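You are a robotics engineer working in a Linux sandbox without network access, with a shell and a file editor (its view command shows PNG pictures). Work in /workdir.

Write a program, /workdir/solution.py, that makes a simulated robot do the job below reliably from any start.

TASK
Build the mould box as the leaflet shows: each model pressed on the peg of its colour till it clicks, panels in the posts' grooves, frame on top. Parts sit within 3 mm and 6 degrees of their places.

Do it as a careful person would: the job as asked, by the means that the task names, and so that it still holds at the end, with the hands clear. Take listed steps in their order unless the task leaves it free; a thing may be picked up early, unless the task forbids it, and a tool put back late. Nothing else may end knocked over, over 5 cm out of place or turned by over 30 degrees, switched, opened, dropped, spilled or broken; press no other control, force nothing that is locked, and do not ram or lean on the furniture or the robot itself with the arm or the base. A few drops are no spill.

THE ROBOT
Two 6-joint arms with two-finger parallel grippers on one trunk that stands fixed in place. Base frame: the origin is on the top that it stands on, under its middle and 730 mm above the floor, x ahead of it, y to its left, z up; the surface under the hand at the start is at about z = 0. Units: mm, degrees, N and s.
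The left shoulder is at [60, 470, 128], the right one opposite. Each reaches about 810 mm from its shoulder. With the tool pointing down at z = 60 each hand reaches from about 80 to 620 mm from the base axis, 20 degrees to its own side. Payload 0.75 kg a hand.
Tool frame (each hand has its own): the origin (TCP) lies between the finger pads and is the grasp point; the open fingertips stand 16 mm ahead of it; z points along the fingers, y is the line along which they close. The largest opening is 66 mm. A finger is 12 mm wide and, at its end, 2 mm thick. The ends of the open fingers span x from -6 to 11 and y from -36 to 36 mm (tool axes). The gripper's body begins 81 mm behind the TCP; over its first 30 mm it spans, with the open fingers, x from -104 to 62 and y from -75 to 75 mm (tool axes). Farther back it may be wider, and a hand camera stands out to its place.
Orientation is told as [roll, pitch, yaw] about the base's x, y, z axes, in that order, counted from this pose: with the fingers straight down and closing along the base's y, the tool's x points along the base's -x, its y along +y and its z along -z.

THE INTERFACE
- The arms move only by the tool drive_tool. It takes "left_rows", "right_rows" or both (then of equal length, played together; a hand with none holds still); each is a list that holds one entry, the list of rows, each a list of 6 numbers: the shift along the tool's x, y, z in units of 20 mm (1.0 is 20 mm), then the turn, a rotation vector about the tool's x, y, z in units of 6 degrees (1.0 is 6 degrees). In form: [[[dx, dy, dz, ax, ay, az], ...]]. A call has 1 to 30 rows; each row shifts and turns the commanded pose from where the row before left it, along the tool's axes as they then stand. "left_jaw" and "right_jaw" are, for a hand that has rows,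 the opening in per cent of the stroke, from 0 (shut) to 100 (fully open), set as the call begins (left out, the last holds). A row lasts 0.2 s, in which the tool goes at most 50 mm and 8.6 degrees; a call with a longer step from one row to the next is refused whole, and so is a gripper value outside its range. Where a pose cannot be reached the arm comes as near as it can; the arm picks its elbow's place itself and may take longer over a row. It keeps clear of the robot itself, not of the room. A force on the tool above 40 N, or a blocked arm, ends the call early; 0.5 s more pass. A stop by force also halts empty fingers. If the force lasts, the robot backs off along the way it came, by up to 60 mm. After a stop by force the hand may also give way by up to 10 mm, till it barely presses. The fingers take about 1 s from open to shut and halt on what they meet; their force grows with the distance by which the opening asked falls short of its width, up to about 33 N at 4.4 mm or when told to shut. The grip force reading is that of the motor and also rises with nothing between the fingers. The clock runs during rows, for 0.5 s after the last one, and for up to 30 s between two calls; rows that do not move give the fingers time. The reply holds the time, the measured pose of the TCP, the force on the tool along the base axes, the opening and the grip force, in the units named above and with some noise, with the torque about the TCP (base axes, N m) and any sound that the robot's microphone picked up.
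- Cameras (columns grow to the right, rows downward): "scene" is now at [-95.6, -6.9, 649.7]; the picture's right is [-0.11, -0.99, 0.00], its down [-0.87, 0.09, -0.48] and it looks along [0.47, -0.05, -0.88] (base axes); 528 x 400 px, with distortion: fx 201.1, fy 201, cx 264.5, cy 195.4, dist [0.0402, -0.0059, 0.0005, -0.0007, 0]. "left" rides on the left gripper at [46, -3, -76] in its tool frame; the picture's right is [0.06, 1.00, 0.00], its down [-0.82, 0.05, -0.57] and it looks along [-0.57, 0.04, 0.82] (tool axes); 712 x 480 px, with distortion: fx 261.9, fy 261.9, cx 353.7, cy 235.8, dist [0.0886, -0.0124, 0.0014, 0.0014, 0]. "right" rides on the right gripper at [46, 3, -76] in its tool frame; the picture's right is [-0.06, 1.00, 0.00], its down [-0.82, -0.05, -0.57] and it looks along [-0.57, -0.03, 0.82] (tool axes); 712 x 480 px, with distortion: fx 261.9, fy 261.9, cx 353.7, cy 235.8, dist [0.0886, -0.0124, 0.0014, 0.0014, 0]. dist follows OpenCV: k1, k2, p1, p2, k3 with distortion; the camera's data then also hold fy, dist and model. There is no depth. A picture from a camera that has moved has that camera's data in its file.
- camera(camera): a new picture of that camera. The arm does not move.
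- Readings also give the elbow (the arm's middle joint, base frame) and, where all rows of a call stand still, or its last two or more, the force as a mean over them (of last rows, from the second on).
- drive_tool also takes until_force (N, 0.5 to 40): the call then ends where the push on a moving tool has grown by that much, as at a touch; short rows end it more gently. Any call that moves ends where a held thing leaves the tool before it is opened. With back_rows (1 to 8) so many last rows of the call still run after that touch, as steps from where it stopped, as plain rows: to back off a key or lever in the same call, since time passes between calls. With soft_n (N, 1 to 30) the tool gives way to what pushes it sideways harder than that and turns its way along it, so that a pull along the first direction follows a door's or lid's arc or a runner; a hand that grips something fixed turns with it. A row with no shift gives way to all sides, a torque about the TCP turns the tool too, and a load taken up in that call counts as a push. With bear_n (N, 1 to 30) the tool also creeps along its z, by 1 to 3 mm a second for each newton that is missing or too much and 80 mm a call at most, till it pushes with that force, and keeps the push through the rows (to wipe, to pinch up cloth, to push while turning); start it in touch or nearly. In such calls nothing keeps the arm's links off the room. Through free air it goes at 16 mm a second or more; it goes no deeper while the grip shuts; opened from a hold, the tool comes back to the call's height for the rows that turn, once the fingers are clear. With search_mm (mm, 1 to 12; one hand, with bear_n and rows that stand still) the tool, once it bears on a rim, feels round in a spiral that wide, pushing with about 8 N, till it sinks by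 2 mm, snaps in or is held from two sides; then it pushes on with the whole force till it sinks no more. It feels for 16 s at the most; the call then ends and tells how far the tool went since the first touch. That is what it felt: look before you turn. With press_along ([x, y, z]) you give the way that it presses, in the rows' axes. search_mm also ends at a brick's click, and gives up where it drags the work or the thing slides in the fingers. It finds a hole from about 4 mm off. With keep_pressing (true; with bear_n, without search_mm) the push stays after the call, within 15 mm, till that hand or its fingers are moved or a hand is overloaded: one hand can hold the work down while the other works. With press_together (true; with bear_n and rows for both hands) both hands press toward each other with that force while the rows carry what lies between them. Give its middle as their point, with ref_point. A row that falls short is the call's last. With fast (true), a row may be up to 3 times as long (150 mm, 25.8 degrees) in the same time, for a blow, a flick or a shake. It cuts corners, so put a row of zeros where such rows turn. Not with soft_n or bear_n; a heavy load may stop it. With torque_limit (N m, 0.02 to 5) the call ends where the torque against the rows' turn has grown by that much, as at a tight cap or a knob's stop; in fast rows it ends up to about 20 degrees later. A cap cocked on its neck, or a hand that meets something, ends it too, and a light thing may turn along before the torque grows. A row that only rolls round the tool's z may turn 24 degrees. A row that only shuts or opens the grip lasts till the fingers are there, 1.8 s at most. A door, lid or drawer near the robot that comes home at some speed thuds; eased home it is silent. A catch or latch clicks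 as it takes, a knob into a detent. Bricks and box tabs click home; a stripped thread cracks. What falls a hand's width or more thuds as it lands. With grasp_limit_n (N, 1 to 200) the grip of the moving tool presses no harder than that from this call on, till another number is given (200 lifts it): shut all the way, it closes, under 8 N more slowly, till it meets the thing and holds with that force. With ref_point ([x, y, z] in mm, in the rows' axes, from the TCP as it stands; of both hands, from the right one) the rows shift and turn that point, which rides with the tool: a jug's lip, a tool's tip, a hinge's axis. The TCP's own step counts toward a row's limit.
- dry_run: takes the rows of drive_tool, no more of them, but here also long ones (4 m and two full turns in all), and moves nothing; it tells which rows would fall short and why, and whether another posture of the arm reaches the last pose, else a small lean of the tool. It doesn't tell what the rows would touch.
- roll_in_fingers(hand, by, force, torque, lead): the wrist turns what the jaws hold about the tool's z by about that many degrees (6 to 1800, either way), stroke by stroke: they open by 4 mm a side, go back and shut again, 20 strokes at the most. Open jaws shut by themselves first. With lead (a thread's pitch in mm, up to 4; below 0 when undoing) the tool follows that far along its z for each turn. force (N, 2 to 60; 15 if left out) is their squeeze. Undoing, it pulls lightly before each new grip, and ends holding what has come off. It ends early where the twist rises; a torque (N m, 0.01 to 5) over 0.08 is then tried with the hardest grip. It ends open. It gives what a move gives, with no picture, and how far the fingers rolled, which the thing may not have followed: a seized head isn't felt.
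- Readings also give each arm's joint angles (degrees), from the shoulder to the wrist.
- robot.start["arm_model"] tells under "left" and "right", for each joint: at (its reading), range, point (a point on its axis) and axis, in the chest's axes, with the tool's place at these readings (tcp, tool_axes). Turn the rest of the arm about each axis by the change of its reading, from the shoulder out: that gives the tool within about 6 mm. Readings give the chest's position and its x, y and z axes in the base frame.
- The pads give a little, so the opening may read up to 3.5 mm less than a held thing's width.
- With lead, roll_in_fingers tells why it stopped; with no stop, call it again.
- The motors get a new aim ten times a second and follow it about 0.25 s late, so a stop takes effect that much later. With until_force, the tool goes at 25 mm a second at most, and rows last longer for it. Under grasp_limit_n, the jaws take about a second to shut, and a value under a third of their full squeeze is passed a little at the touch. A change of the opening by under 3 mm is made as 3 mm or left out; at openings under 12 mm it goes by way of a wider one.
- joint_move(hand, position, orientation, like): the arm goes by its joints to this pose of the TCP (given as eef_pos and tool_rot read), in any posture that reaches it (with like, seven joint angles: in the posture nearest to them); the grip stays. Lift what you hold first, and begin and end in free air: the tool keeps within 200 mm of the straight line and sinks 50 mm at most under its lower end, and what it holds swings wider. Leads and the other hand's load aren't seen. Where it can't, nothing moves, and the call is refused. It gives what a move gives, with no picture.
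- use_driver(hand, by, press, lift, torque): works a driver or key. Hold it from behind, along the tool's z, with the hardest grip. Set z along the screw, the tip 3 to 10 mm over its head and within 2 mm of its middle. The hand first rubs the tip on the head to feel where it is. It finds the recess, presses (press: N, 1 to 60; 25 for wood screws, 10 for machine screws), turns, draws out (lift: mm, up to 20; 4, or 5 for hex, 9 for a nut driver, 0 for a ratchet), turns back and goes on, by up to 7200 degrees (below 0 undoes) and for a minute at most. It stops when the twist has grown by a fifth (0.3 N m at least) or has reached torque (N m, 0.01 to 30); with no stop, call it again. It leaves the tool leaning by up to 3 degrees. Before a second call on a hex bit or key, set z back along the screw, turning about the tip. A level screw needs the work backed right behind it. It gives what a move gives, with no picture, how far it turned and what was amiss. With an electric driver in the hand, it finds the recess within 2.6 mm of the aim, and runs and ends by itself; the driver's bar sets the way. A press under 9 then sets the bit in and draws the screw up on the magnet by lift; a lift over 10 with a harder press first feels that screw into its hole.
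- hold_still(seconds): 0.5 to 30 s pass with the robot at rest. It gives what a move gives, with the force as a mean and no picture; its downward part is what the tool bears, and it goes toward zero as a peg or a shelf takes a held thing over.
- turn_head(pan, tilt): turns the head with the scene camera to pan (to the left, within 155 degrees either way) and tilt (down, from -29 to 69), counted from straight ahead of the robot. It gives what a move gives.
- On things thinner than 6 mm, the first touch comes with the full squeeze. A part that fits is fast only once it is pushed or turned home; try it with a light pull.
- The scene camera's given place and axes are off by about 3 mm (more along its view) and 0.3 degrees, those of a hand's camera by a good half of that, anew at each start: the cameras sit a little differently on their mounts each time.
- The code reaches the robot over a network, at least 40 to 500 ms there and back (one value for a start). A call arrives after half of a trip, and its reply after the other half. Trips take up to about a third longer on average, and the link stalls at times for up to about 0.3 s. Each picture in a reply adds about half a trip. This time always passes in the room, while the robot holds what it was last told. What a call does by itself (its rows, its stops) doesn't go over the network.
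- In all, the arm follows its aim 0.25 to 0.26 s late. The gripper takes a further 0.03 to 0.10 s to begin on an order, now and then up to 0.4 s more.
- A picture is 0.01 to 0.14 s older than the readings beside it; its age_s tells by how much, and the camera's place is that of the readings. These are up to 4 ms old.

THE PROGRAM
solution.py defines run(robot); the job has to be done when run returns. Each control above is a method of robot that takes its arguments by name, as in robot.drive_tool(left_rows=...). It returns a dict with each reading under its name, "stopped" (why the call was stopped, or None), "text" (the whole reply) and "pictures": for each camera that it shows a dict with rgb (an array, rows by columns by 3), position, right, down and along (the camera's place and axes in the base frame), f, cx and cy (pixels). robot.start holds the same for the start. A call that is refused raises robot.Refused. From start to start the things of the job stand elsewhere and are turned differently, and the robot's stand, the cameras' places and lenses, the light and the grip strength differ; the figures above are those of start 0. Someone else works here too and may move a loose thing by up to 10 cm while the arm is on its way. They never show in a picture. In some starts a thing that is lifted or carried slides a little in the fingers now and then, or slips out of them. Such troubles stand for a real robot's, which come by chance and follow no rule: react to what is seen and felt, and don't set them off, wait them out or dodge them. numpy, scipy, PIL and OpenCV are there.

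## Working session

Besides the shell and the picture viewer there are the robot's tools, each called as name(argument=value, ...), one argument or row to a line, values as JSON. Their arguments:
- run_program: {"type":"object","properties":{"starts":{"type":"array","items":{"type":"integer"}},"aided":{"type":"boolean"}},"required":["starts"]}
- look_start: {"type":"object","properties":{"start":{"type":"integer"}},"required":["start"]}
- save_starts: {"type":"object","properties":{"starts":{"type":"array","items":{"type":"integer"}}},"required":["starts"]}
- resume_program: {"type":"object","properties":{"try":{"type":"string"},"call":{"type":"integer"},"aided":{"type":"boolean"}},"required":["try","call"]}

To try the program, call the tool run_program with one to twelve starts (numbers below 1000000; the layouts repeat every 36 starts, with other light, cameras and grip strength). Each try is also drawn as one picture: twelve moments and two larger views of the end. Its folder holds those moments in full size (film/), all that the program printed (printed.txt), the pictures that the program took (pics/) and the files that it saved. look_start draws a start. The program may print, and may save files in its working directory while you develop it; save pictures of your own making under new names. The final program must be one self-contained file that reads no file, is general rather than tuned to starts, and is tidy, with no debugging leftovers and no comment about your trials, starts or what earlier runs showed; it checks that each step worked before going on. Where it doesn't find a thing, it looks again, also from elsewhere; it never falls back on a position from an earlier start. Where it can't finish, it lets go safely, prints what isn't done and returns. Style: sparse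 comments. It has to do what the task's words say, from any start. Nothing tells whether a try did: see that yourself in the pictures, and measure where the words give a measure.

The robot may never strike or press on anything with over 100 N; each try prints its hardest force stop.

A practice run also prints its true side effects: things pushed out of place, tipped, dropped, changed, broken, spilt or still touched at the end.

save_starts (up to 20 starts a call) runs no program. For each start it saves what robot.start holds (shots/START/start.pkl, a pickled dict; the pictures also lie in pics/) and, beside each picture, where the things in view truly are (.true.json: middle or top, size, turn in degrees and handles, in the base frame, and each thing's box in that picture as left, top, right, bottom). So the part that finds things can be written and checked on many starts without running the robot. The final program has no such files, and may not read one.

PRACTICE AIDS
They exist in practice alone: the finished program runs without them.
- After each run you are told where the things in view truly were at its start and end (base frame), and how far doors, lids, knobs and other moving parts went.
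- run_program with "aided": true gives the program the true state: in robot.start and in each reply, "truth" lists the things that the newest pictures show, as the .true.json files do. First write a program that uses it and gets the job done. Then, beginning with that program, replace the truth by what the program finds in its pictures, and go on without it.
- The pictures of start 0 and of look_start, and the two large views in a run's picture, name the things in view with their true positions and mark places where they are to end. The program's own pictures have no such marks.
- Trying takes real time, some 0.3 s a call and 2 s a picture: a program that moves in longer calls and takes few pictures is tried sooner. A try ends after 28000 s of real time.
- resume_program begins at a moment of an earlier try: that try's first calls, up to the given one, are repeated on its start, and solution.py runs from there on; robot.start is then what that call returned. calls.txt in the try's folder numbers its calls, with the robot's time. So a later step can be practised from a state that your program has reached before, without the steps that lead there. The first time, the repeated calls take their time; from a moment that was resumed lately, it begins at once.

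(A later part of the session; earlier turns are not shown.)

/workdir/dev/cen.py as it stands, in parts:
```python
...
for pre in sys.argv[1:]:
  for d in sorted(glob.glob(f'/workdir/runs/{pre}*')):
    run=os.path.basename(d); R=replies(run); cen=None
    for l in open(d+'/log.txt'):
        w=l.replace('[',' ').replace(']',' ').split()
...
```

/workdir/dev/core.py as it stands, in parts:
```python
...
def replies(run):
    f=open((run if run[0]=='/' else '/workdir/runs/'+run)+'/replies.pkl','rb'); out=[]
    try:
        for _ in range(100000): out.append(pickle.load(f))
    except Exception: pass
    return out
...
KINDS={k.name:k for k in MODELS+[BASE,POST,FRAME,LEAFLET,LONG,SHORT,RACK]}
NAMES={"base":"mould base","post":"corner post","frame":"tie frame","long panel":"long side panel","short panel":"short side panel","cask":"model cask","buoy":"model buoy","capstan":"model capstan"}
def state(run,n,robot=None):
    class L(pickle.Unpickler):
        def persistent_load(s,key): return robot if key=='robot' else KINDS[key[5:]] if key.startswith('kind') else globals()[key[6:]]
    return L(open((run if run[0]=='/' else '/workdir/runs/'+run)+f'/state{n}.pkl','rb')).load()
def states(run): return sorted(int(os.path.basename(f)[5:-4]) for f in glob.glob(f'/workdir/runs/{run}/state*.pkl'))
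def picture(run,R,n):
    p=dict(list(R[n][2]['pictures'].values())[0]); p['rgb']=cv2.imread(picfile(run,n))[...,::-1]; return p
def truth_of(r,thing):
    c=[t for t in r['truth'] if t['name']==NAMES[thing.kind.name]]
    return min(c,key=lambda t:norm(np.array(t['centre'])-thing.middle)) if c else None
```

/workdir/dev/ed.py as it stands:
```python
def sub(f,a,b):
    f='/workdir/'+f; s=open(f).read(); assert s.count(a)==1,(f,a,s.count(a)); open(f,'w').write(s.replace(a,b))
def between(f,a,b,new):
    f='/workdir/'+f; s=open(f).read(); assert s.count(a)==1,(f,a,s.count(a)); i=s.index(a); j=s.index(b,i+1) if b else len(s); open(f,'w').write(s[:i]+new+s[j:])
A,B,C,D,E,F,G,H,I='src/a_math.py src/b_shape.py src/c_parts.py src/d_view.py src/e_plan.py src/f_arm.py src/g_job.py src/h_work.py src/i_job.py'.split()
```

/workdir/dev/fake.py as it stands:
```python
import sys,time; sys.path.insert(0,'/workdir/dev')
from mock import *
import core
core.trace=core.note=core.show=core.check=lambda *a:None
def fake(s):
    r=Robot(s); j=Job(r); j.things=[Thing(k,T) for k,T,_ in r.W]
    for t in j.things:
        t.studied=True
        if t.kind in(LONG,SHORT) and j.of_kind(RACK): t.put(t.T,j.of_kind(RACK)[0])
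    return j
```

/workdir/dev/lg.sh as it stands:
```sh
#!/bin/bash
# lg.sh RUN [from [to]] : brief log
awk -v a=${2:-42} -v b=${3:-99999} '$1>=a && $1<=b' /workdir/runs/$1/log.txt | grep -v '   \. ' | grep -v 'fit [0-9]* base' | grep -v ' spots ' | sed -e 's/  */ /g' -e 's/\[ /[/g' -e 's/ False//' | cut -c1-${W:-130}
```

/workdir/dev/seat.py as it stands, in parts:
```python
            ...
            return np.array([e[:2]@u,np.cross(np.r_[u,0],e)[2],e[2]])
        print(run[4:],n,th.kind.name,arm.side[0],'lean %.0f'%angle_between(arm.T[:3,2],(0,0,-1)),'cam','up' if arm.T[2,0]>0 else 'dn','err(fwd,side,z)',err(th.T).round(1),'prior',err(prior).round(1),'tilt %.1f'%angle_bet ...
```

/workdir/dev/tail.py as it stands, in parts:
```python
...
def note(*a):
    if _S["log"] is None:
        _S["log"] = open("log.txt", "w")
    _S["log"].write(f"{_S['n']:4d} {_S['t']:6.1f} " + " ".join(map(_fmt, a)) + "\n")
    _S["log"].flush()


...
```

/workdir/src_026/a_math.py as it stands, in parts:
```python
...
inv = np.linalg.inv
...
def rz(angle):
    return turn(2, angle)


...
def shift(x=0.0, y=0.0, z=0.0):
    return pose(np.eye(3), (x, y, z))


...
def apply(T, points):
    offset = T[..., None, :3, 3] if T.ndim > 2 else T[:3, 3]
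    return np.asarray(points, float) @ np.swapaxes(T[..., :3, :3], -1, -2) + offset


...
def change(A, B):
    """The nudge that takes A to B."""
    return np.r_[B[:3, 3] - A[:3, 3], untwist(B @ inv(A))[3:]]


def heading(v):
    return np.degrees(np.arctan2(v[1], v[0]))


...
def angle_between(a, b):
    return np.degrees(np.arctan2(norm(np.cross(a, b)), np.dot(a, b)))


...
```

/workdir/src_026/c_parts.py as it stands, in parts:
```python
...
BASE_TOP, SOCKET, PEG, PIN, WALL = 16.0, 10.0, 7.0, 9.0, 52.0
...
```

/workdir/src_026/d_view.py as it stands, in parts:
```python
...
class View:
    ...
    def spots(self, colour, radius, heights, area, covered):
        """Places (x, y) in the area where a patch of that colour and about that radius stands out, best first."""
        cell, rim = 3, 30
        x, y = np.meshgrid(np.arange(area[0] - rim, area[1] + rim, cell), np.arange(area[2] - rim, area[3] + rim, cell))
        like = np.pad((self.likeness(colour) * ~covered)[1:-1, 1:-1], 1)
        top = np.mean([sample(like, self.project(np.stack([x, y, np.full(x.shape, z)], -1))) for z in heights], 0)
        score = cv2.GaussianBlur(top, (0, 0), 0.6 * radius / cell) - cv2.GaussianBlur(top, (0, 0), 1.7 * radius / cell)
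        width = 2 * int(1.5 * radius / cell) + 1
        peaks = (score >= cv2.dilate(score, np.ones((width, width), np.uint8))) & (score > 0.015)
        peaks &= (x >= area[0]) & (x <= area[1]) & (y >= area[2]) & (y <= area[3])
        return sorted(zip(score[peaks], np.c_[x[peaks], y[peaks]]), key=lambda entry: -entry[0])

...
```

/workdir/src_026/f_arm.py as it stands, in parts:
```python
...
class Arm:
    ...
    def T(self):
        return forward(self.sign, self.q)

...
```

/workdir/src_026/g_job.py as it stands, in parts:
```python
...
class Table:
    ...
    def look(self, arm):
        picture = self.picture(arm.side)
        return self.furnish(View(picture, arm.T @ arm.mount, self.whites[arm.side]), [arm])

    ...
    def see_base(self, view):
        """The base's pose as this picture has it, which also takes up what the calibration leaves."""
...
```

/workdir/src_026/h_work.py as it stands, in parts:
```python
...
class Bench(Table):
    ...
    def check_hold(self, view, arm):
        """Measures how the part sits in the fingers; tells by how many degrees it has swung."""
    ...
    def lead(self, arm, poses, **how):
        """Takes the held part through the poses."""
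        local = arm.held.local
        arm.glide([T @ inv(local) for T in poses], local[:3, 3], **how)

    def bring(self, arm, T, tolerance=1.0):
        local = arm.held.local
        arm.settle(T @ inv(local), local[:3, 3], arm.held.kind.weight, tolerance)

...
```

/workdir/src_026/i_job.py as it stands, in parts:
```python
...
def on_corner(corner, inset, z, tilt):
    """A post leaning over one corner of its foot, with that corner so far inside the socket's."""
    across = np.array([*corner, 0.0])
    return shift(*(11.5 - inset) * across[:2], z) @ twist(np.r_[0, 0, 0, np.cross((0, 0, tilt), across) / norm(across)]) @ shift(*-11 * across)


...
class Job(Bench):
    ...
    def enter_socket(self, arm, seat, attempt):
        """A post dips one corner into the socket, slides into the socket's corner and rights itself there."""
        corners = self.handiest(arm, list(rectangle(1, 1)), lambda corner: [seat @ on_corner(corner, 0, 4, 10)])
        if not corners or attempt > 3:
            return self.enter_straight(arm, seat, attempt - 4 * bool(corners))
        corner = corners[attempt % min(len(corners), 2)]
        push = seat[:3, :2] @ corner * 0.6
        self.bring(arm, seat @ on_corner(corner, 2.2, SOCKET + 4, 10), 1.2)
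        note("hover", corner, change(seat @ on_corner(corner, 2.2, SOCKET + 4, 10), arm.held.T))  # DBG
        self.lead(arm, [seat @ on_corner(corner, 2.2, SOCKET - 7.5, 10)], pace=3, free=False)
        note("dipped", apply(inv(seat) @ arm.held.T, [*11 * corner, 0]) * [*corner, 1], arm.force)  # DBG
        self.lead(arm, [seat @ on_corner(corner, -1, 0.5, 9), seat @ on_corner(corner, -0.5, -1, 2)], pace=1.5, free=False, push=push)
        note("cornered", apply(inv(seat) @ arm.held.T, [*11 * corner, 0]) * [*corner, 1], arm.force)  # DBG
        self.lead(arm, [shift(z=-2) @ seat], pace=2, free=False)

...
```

View /workdir/view/a.png

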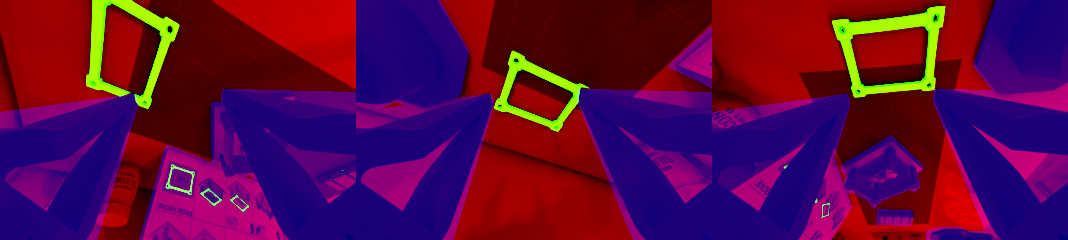

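```bash
cd /workdir/dev && ls; W=140 ./lg.sh 026_start24 140 185 | grep -E "held|hover|dipped|cornered|entered|plan|gripped" ; cat > t.py <<'EOF'
from core import *
for run,lo,hi in (('026_start24',140,185),('026_start10',205,260),('026_start33',150,170),('026_start0',135,156)):
    R=replies(run)
    for c in states(run):
        if lo<=c<=hi and R[c+1][0]=='camera':
            job=state(run,c); arms=[a for a in job.arms if a.held]
            if not arms: continue
            a=arms[0]; th=a.held; job.picture=lambda cam: picture(run,R,c+1); view=job.look(a); job.check_hold(view,a); B=job.see_base(view)
            tr=truth_of(R[c+1][2],th); b=[t for t in R[c+1][2]['truth'] if t['name']=='mould base'][0]
            Bt=shift(*b['centre'][:2],16)@rz(b['yaw'])
            H=inv(th.local)
            print(run,c,'believed',apply(inv(B),th.middle).round(1),'true',apply(inv(Bt),tr['centre']).round(1),'tilt %.0f/%d'%(angle_between(th.T[:3,2],B[:3,2]),tr['tilt']),'lean %.0f'%angle_between(H[:3,2],[0,0,-1]),'yaw',round((heading((inv(B)@th.T)[:3,0])-tr['yaw']+b['yaw']+45)%90-45))
EOF
python3 t.py
```

```text
body.pkl
build.py
bundle.py
calfit.py
calset.pkl
calset.py
cam1.py
cen.py
core.py
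drops.py
e1.py
e2.py
e3.py
e4.py
e5.py
e6.py
ed.py
exp1.py
exp2.py
exp3.py
exp4.py
exp5.py
exp6.py
exp7.py
fake.py
fits.py
fric.py
fric2.py
fric3.py
gbase.py
ggrip.py
gmodel.py
gpost.py
grest.py
held.py
hs.py
ih2.py
ih3.py
ih4.py
ikfit.py
inhand.pkl
inhand.py
ins.py
j1.py
j2.py
j3.py
j4.py
j5.py
j6.py
lag1.py
lag2.py
lg.sh
lib0.py
lib1.py
m1.py
mkheld.py
mock.py
noise.py
pan.py
plans.py
plantest.py
prof.pkl
prof.py
prof2.py
pz.py
ramp.py
rp.py
scn.py
seat.py
seated.py
show.py
st1.py
stretch.py
t.py
t1.py
t2.py
t3.py
tab.py
tail.py
top.py
twinset.pkl
twinset.py
v0.py
walls.py
watch.py
why.py
 144 429.3 fit 49 held post 0.55 845 [3.15 0.01 59.06] [-0.95 0.1 0.46] [0.15 0.94 0.57] 
 146 435.3 hover [-1. -1.] [-0.3 0.1 0.09 0.16 -0.05 -0.15]
 147 437.5 dipped [9.31 9.96 7.34] [-4.7 6.6 -3.7]
 148 443.9 cornered [19.33 13.89 7.58] [3.3 -5.3 1.9]
 149 446.9 entered 0 [1.84 -0.5 7.64 -0.54 -0.48 0.01] [-5.1 9.2 -2.4]
 152 450.6 fit 51 held post 0.54 840 [3.5 -0.35 58.92] [0.24 -0.15 -0.14] [0.34 0.17 0.27] 
 153 455.7 hover [1. -1.] [0.48 0.21 -1.43 0.12 0.12 -0.32]
 154 457.9 dipped [9.28 10.31 6.61] [-2.9 5.6 -2.6]
 156 467.6 cornered [13. 11.77 7.74] [0.9 -3.2 -0.1]
 157 471.0 entered 1 [0.26 -2.23 8.21 -0.78 -0.41 -0.12] [0.7 -0.2 1. ]
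 160 474.7 fit 53 held post 0.53 843 [3.24 -0.3 58.75] [-0.08 0.03 -0.17] [-0.04 -0.29 -0.12] 
 161 479.0 hover [-1. -1.] [-0.08 0.3 0.07 0.15 -0.07 0.11]
 162 481.2 dipped [9.37 9.48 7.99] [-5. 6.3 -3.2]
 163 487.5 cornered [19.09 13.85 7.59] [5.3 -7.4 4.1]
 164 490.3 entered 2 [1.94 -1.76 8.99 -0.91 -0.58 0.13] [3.5 -4.1 1.5]
 167 494.1 fit 55 held post 0.58 789 [3.41 -0.3 62.16] [-0.06 0.02 3.42] [0.05 0.38 0.36] SLID
 169 500.7 hover [1. -1.] [0.2 -0.08 1.18 -0.16 -0.09 -0.01]
 170 503.2 dipped [8.71 8.79 8.55] [2.9 -3.4 0.4]
 172 513.5 cornered [13.72 11.3 7.38] [-0.2 -0.3 0.6]
 173 516.8 entered 3 [1.18 -1.68 8.83 -0.69 -0.49 -0.13] [-5.7 9.8 -2.1]
 176 520.4 fit 57 held post 0.58 787 [3.26 -0.26 62.41] [-0.15 0.02 0.24] [-0.03 0.01 0.2 ] 
 180 529.4 hover [-0.71 -0.58 16.25 -0.32 0.05 -0.05]
 183 535.7 entered 4 [1.11 -0.27 1.46 0.1 -0.03 -0.11] [1.9 -3.6 1.7]
026_start24 143 believed [ 71.2 -51.5  49.7] true [ 71.  -51.7  52. ] tilt 1/0 lean 1 yaw -1
026_start24 151 believed [ 67.7 -51.2  54.3] true [ 68.1 -50.4  55. ] tilt 1/1 lean 1 yaw 0
026_start24 159 believed [ 67.3 -50.9  55. ] true [ 67.1 -50.3  57. ] tilt 1/1 lean 1 yaw 0
026_start24 166 believed [ 68.9 -50.6  51.5] true [ 69.2 -49.5  54. ] tilt 1/1 lean 1 yaw -1
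026_start24 175 believed [ 68.8 -50.8  54.8] true [ 69.2 -49.5  58. ] tilt 1/1 lean 1 yaw -1
026_start10 211 believed [ 69.  -48.2  51.7] true [ 67.9 -51.2  53. ] tilt 2/2 lean 29 yaw 0
026_start10 219 believed [ 68.8 -46.3  54.7] true [ 68.2 -49.   56. ] tilt 0/2 lean 29 yaw 0
026_start10 228 believed [ 70.6 -47.7  55.8] true [ 69.9 -50.1  57. ] tilt 1/2 lean 30 yaw 0
026_start10 237 believed [ 70.3 -47.3  57.3] true [ 69.9 -50.1  59. ] tilt 2/3 lean 29 yaw 0
026_start10 248 believed [ 72.  -44.7  55.1] true [ 71.6 -45.9  56. ] tilt 2/3 lean 27 yaw 0
026_start33 154 believed [38.8 -2.7 38.7] true [38.9 -3.4 39. ] tilt 0/1 lean 45 yaw -27
026_start33 164 believed [39.5 -0.6 37.1] true [40.  -1.4 37. ] tilt 0/1 lean 44 yaw -27
026_start0 137 believed [33.3  3.3 42.4] true [33.6  3.  43. ] tilt 0/1 lean 45 yaw 42
026_start0 149 believed [36.7  0.3 44.2] true [37.4  1.  45. ] tilt 1/1 lean 46 yaw 41
```

```bash
cd /workdir/dev && cat > dip.py <<'EOF'
from core import *
rows=[]
for pre in sys.argv[1:]:
  for d in sorted(glob.glob(f'/workdir/runs/{pre}*')):
    run=os.path.basename(d); cur=None
    for l in open(d+'/log.txt'):
        w=l.replace('[',' ').replace(']',' ').split()
        if len(w)<4: continue
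        if w[2]=='dipped': cur=[np.array(w[3:6],float)]
        if w[2]=='cornered' and cur: cur.append(np.array(w[3:6],float))
        if w[2]=='entered' and cur and len(cur)==2:
            rows.append((run,int(w[0]),int(w[3]),*cur,float(w[6]))); cur=None
g=[r for r in rows if r[-1]<4.5]; print(len(rows),len(g)); print(np.percentile([np.r_[r[3],r[4]] for r in g],[2,10,50,90,98],axis=0))
for r in rows:
    if r[-1]>=4.5: print(r[0][:3],r[0][9:],*r[1:])
EOF
python3 dip.py 024 025 026; awk '$1>=144 && $1<=149' ../runs/026_start24/log.txt | sed 's/  */ /g' | cut -c1-200
```

```text
168 143
[[ 7.49  7.09  1.7  10.38 10.17 -2.2 ]
 [ 8.08  7.93  3.37 10.76 10.61 -1.14]
 [ 9.39  9.24  5.47 11.49 11.5   0.58]
 [10.7  10.73  6.61 12.42 12.59  3.83]
 [11.41 11.54  7.34 13.48 13.7   7.56]]
024 14 192 0 [9.06 9.07 6.1 ] [12.86 10.78  7.72] 8.05
024 17 196 0 [8.34 9.72 7.4 ] [11.21 11.96  4.18] 7.57
024 21 185 0 [10.9   8.81  5.47] [11.26 10.43  5.65] 8.22
024 24 223 0 [8.13 9.21 5.62] [ 9.65 13.63  7.46] 7.98
024 3 203 0 [9.9  8.8  6.67] [11.61 12.27  6.08] 9.12
024 9 165 0 [7.99 9.9  5.86] [ 9.15 12.04  7.64] 8.82
025 19 223 0 [9.01 8.85 5.1 ] [11.48 10.99  6.59] 7.49
025 19 231 1 [7.92 9.74 8.14] [11.86 12.57  6.94] 7.81
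025 19 239 2 [9.09 9.02 8.15] [10.84 15.71  7.84] 7.94
025 19 247 3 [8.93 9.57 9.15] [13.59 18.28  9.22] 7.72
025 20 169 0 [9.57 9.41 4.86] [11.53 12.08  5.18] 6.89
025 30 185 0 [9.9  8.37 5.4 ] [11.37 11.1   6.52] 8.91
025 30 225 0 [8.78 8.75 6.12] [10.06 10.59  8.12] 9.13
026 0 211 0 [8.33 9.26 8.46] [12.57 11.66  8.87] 9.45
026 0 275 0 [8.03 9.16 5.54] [11.13 11.35  6.95] 8.19
026 10 217 0 [6.65 9.24 8.98] [11.07 20.04  8.73] 8.3
026 10 226 1 [9.11 9.87 8.86] [ 8.95 15.93  9.03] 9.46
026 10 235 2 [ 7.49 10.29  8.21] [10.35 11.11  7.31] 8.4
026 10 246 3 [8.5  8.59 7.01] [11.25 12.1   4.9 ] 8.35
026 24 149 0 [9.31 9.96 7.34] [19.33 13.89  7.58] 7.64
026 24 157 1 [ 9.28 10.31  6.61] [13.   11.77  7.74] 8.21
026 24 164 2 [9.37 9.48 7.99] [19.09 13.85  7.59] 8.99
026 24 173 3 [8.71 8.79 8.55] [13.72 11.3   7.38] 8.83
026 24 206 0 [8.2  9.71 6.54] [ 9.14 12.61  8.2 ] 9.18
026 32 213 0 [10.44  8.87  4.78] [11.38 10.68  3.74] 5.8
 144 429.3 fit 49 held post 0.55 845 [ 3.15 0.01 59.06] [-0.95 0.1 0.46] [0.15 0.94 0.57] 
 144 429.3 votes [ 0. -158.33 -238.91 -91.63]
 144 429.3 fit 50 base 0.77 1967 [300.68 -60.43 16.47] [-0. -0.23 0.47 0.17 0.12 -0.02]
 144 429.3 handiest [0.02]
 144 429.3 handiest [0.34 0.36 0.78 inf]
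 145 433.6 . l 9 [350.3 20.3 78.2] F [ 9. -11. 0.2] w 21.10 
 145 433.6 . short [-0.08 -0.43 0.18 0.14 -0.1 0.08] way [-1 -1 1 1 -1 -1] cart [ 0.23 0.17 3.12 -0.35 -0.08 0.2 ]
 146 435.3 . l 4 [350.2 20.4 81.4] F [ 1.5 -1.9 -1.2] w 21.10 
 146 435.3 . short [-0. 0.05 -0.02 0. -0.09 -0.08] way [ 0 -1 0 0 0 0] cart [ 0.25 -0.29 -0.34 -0.06 -0.05 -0.06]
 146 435.3 hover [-1. -1.] [-0.3 0.1 0.09 0.16 -0.05 -0.15]
 147 437.5 . l 7 [350.3 21.2 74.6] F [-4.7 6.6 -3.7] w 21.10 
 147 437.5 . short [-0.01 0.41 0.22 0.11 -0.58 0.1 ] way [-1 1 1 1 -1 -1] cart [ 0.19 -0.65 -4.83 0. 0.12 0.22]
 147 437.5 dipped [9.31 9.96 7.34] [-4.7 6.6 -3.7]
 148 443.9 . l 27 [354.3 19.8 73.7] F [ 3.3 -5.3 1.9] w 21.10 
 148 443.9 . short [ 0.63 0.52 0.71 0.35 -0.69 -0.14] way [ 1 1 -1 -1 1 1] cart [-6.64 -2.81 -8.55 0.27 0.58 -0.7 ]
 148 443.9 cornered [19.33 13.89 7.58] [ 3.3 -5.3 1.9]
 149 446.9 . l 10 [346.8 14.3 73.4] F [-5.1 9.2 -2.4] w 21.10 
 149 446.9 . short [ 0.08 0.86 0.31 0.12 -0.45 0.06] way [ 1 1 -1 -1 1 1] cart [-1.35 -0.05 -9.64 0.54 0.48 -0.01]
 149 446.9 entered 0 [ 1.84 -0.5 7.64 -0.54 -0.48 0.01] [-5.1 9.2 -2.4] False
```

```bash
cd /workdir/dev && python3 - <<'EOF'
from ed import *
sub(D,"        cell, rim = 3, 30\n","        cell, rim = 3 + radius // 30, 30 + 1.5 * radius\n")
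between(I,'''        push = seat[:3, :2] @ corner * 0.6''','''        note("cornered"''','''        inset, over, push = 3.5 + attempt / 2, 1.5 + attempt / 2, seat[:3, :2] @ corner * 0.6
        self.bring(arm, seat @ on_corner(corner, inset, SOCKET + 4, 10), 1.2)
        note("hover", corner, change(seat @ on_corner(corner, inset, SOCKET + 4, 10), arm.held.T))  # DBG
        self.lead(arm, [seat @ on_corner(corner, inset, SOCKET - 7.5, 10)], pace=3, free=False)
        note("dipped", apply(inv(seat) @ arm.held.T, [*11 * corner, 0]) * [*corner, 1], arm.force)  # DBG
        self.lead(arm, [seat @ on_corner(corner, -over, 0.5, 9), seat @ on_corner(corner, -0.5, -1, 2)], pace=1.5, free=False, push=push)
''')
EOF
grep -H "Dropped" ../runs/0{19,20,24,25,26}*/log.txt | cut -c9-120; head -20 scn.py; cat drops.py | head -30
```

```text
019_start1/log.txt: 418 1002.4 !! TROUBLE Dropped the frame slipped out of the fingers
025_start26/log.txt: 355  987.4 !! TROUBLE Dropped the short panel slipped out of the fingers
025_start31/log.txt: 357  973.2 !! TROUBLE Dropped the frame slipped out of the fingers
026_start10/log.txt: 463 1211.3 !! TROUBLE Dropped the frame slipped out of the fingers
from core import *
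def start(s):
    d=pickle.load(open(f'/workdir/shots/{s}/start.pkl','rb')); t=json.load(open(f'/workdir/shots/{s}/pics/000_scene.true.json'))['things']
    return d,t
if __name__=='__main__':
    for lean in(18,22,26):
        acc=[]
        for s in range(36):
            d,t=start(s); v=View(d['pictures']['scene']); L=[x for x in t if 'leaflet' in x['name']][0]
            T=shift(*L['centre'][:2])@rz(L['yaw']+90)@shift(-96)@ry(lean)
            u,w=np.meshgrid(np.arange(240,-240,-1.),np.arange(330,-30,-1.))
            uv=v.project(apply(T,np.c_[0*u.ravel(),u.ravel(),w.ravel()])).reshape(*u.shape,2).astype(np.float32)
            im=cv2.remap(d['pictures']['scene']['rgb'].astype(np.float32),uv,None,cv2.INTER_CUBIC); im[im.max(2)<60]=np.nan; acc.append(im/np.nanpercentile(im,80)*200)
        m=np.nan_to_num(np.nanmedian(acc,0)); cv2.imwrite(f'/tmp/l{lean}.png',m[...,::-1])
    sheet([cv2.resize(cv2.imread(f'/tmp/l{l}.png'),None,fx=1.25,fy=1.25) for l in(18,22,26)],3)
    st={}
    for s in range(36):
        d,t=start(s); v=View(d['pictures']['scene']); h=cv2.cvtColor(v.rgb/255,cv2.COLOR_RGB2HSV)
        white=np.median(v.rgb[tuple(np.round(v.project(np.array([[x,y,0.] for x in(-60,-20,20,60) for y in(-250,-200,-150,150,200,250)]))).astype(int).T[::-1])],0); st.setdefault('white',[]).append(white)
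        for x in t:
from fake import *
rng=np.random.default_rng(int(sys.argv[2])); kind=KINDS[sys.argv[1]]
for n in range(int(sys.argv[3])):
    s=int(rng.integers(36)); j=fake(s)
    for k in ORDER[:ORDER.index(kind)]:
        for i,t in enumerate(j.of_kind(k)): t.seat=i; t.put(j.base.T@k.seats[i],j.base)
    t=j.of_kind(kind)[int(rng.integers(len(kind.seats)))]; B=Bulk(j.bulk(t)+PLINTHS); p0=t.middle[:2]
    for _ in range(500):
        T=shift(*(p0+rng.normal(size=2)*50))@rz(rng.random()*360)@kind.rests[0 if kind in MODELS or kind is FRAME else 1+int(rng.integers(len(kind.rests)-1))]
        if B.gap(apply(T,np.vstack([kind.shape.corners,kind.shape.lines[:,:3]]))[None],np.zeros(1))[0]>2: break
    t.put(T); hops=[]; t0=time.time()
    for hop in range(5):
        try: c=j.plan(t)
        except Trouble: hops.append('FAIL'); break
        hops.append(('R' if c.sign>0 else 'L')+f'{c.cost:.1f}'+('m' if c.grip in kind.makeshifts else '')+('h' if c.onward else '')+('' if c.seat is not None or c.onward else 'u' if c.goal[2,2]>.9 else 'l')); t.put(c.goal); t.seat=c.seat
        if c.onward:
            a=j.arms[c.onward.sign<0]; t.holder,t.local,t.grip=a,inv(c.onward.hold),c.onward.grip; a.reading=inverse(a.sign,c.goal@c.onward.hold)
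        if c.seat is not None: break
    print(s,apply(T,kind.shape.middle).round(),'gap',B.gap(apply(T,kind.shape.corners)[None],np.zeros(1))[0].round(),'>'.join(hops),f'{time.time()-t0:.0f}s',flush=True)
```

```bash
cd /workdir && wc -l src/*.py && cat dev/build.py && diff -r src src_026
```

```text
   137 src/a_math.py
   137 src/b_shape.py
   185 src/c_parts.py
   268 src/d_view.py
   245 src/e_plan.py
   210 src/f_arm.py
   248 src/g_job.py
   243 src/h_work.py
   253 src/i_job.py
  1926 total
import sys,glob
# build.py final | build.py KEY=VALUE ...
text=''.join(open(f).read().rstrip('\n')+'\n\n\n' for f in sorted(glob.glob('/workdir/src/*.py'))).rstrip('\n')+'\n'
if sys.argv[1:]==['final']:
    text=''.join(l for l in text.splitlines(True) if not l.rstrip().endswith('# DBG'))
else:
    o=dict(RESUME='None',SKIP='None',STOP_AT='None',MAX_FAILS='6',WATCHDOG='2400'); o.update(a.split('=') for a in sys.argv[1:])
    text+=open('/workdir/dev/tail.py').read()+''.join(f'{k} = {v if v.isdigit() or v=="None" else repr(v)}\n' for k,v in o.items())
open('/workdir/solution.py','w').write(text); compile(text,'solution.py','exec'); print(len(text.splitlines()),'lines')
diff -r src/d_view.py src_026/d_view.py
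104c104
<         cell, rim = 3 + radius // 30, 30 + 1.5 * radius
---
>         cell, rim = 3, 30
diff -r src/i_job.py src_026/i_job.py
49,52c49,52
<         inset, over, push = 3.5 + attempt / 2, 1.5 + attempt / 2, seat[:3, :2] @ corner * 0.6
<         self.bring(arm, seat @ on_corner(corner, inset, SOCKET + 4, 10), 1.2)
<         note("hover", corner, change(seat @ on_corner(corner, inset, SOCKET + 4, 10), arm.held.T))  # DBG
<         self.lead(arm, [seat @ on_corner(corner, inset, SOCKET - 7.5, 10)], pace=3, free=False)
---
>         push = seat[:3, :2] @ corner * 0.6
>         self.bring(arm, seat @ on_corner(corner, 2.2, SOCKET + 4, 10), 1.2)
>         note("hover", corner, change(seat @ on_corner(corner, 2.2, SOCKET + 4, 10), arm.held.T))  # DBG
>         self.lead(arm, [seat @ on_corner(corner, 2.2, SOCKET - 7.5, 10)], pace=3, free=False)
54c54
<         self.lead(arm, [seat @ on_corner(corner, -over, 0.5, 9), seat @ on_corner(corner, -0.5, -1, 2)], pace=1.5, free=False, push=push)
---
>         self.lead(arm, [seat @ on_corner(corner, -1, 0.5, 9), seat @ on_corner(corner, -0.5, -1, 2)], pace=1.5, free=False, push=push)
```

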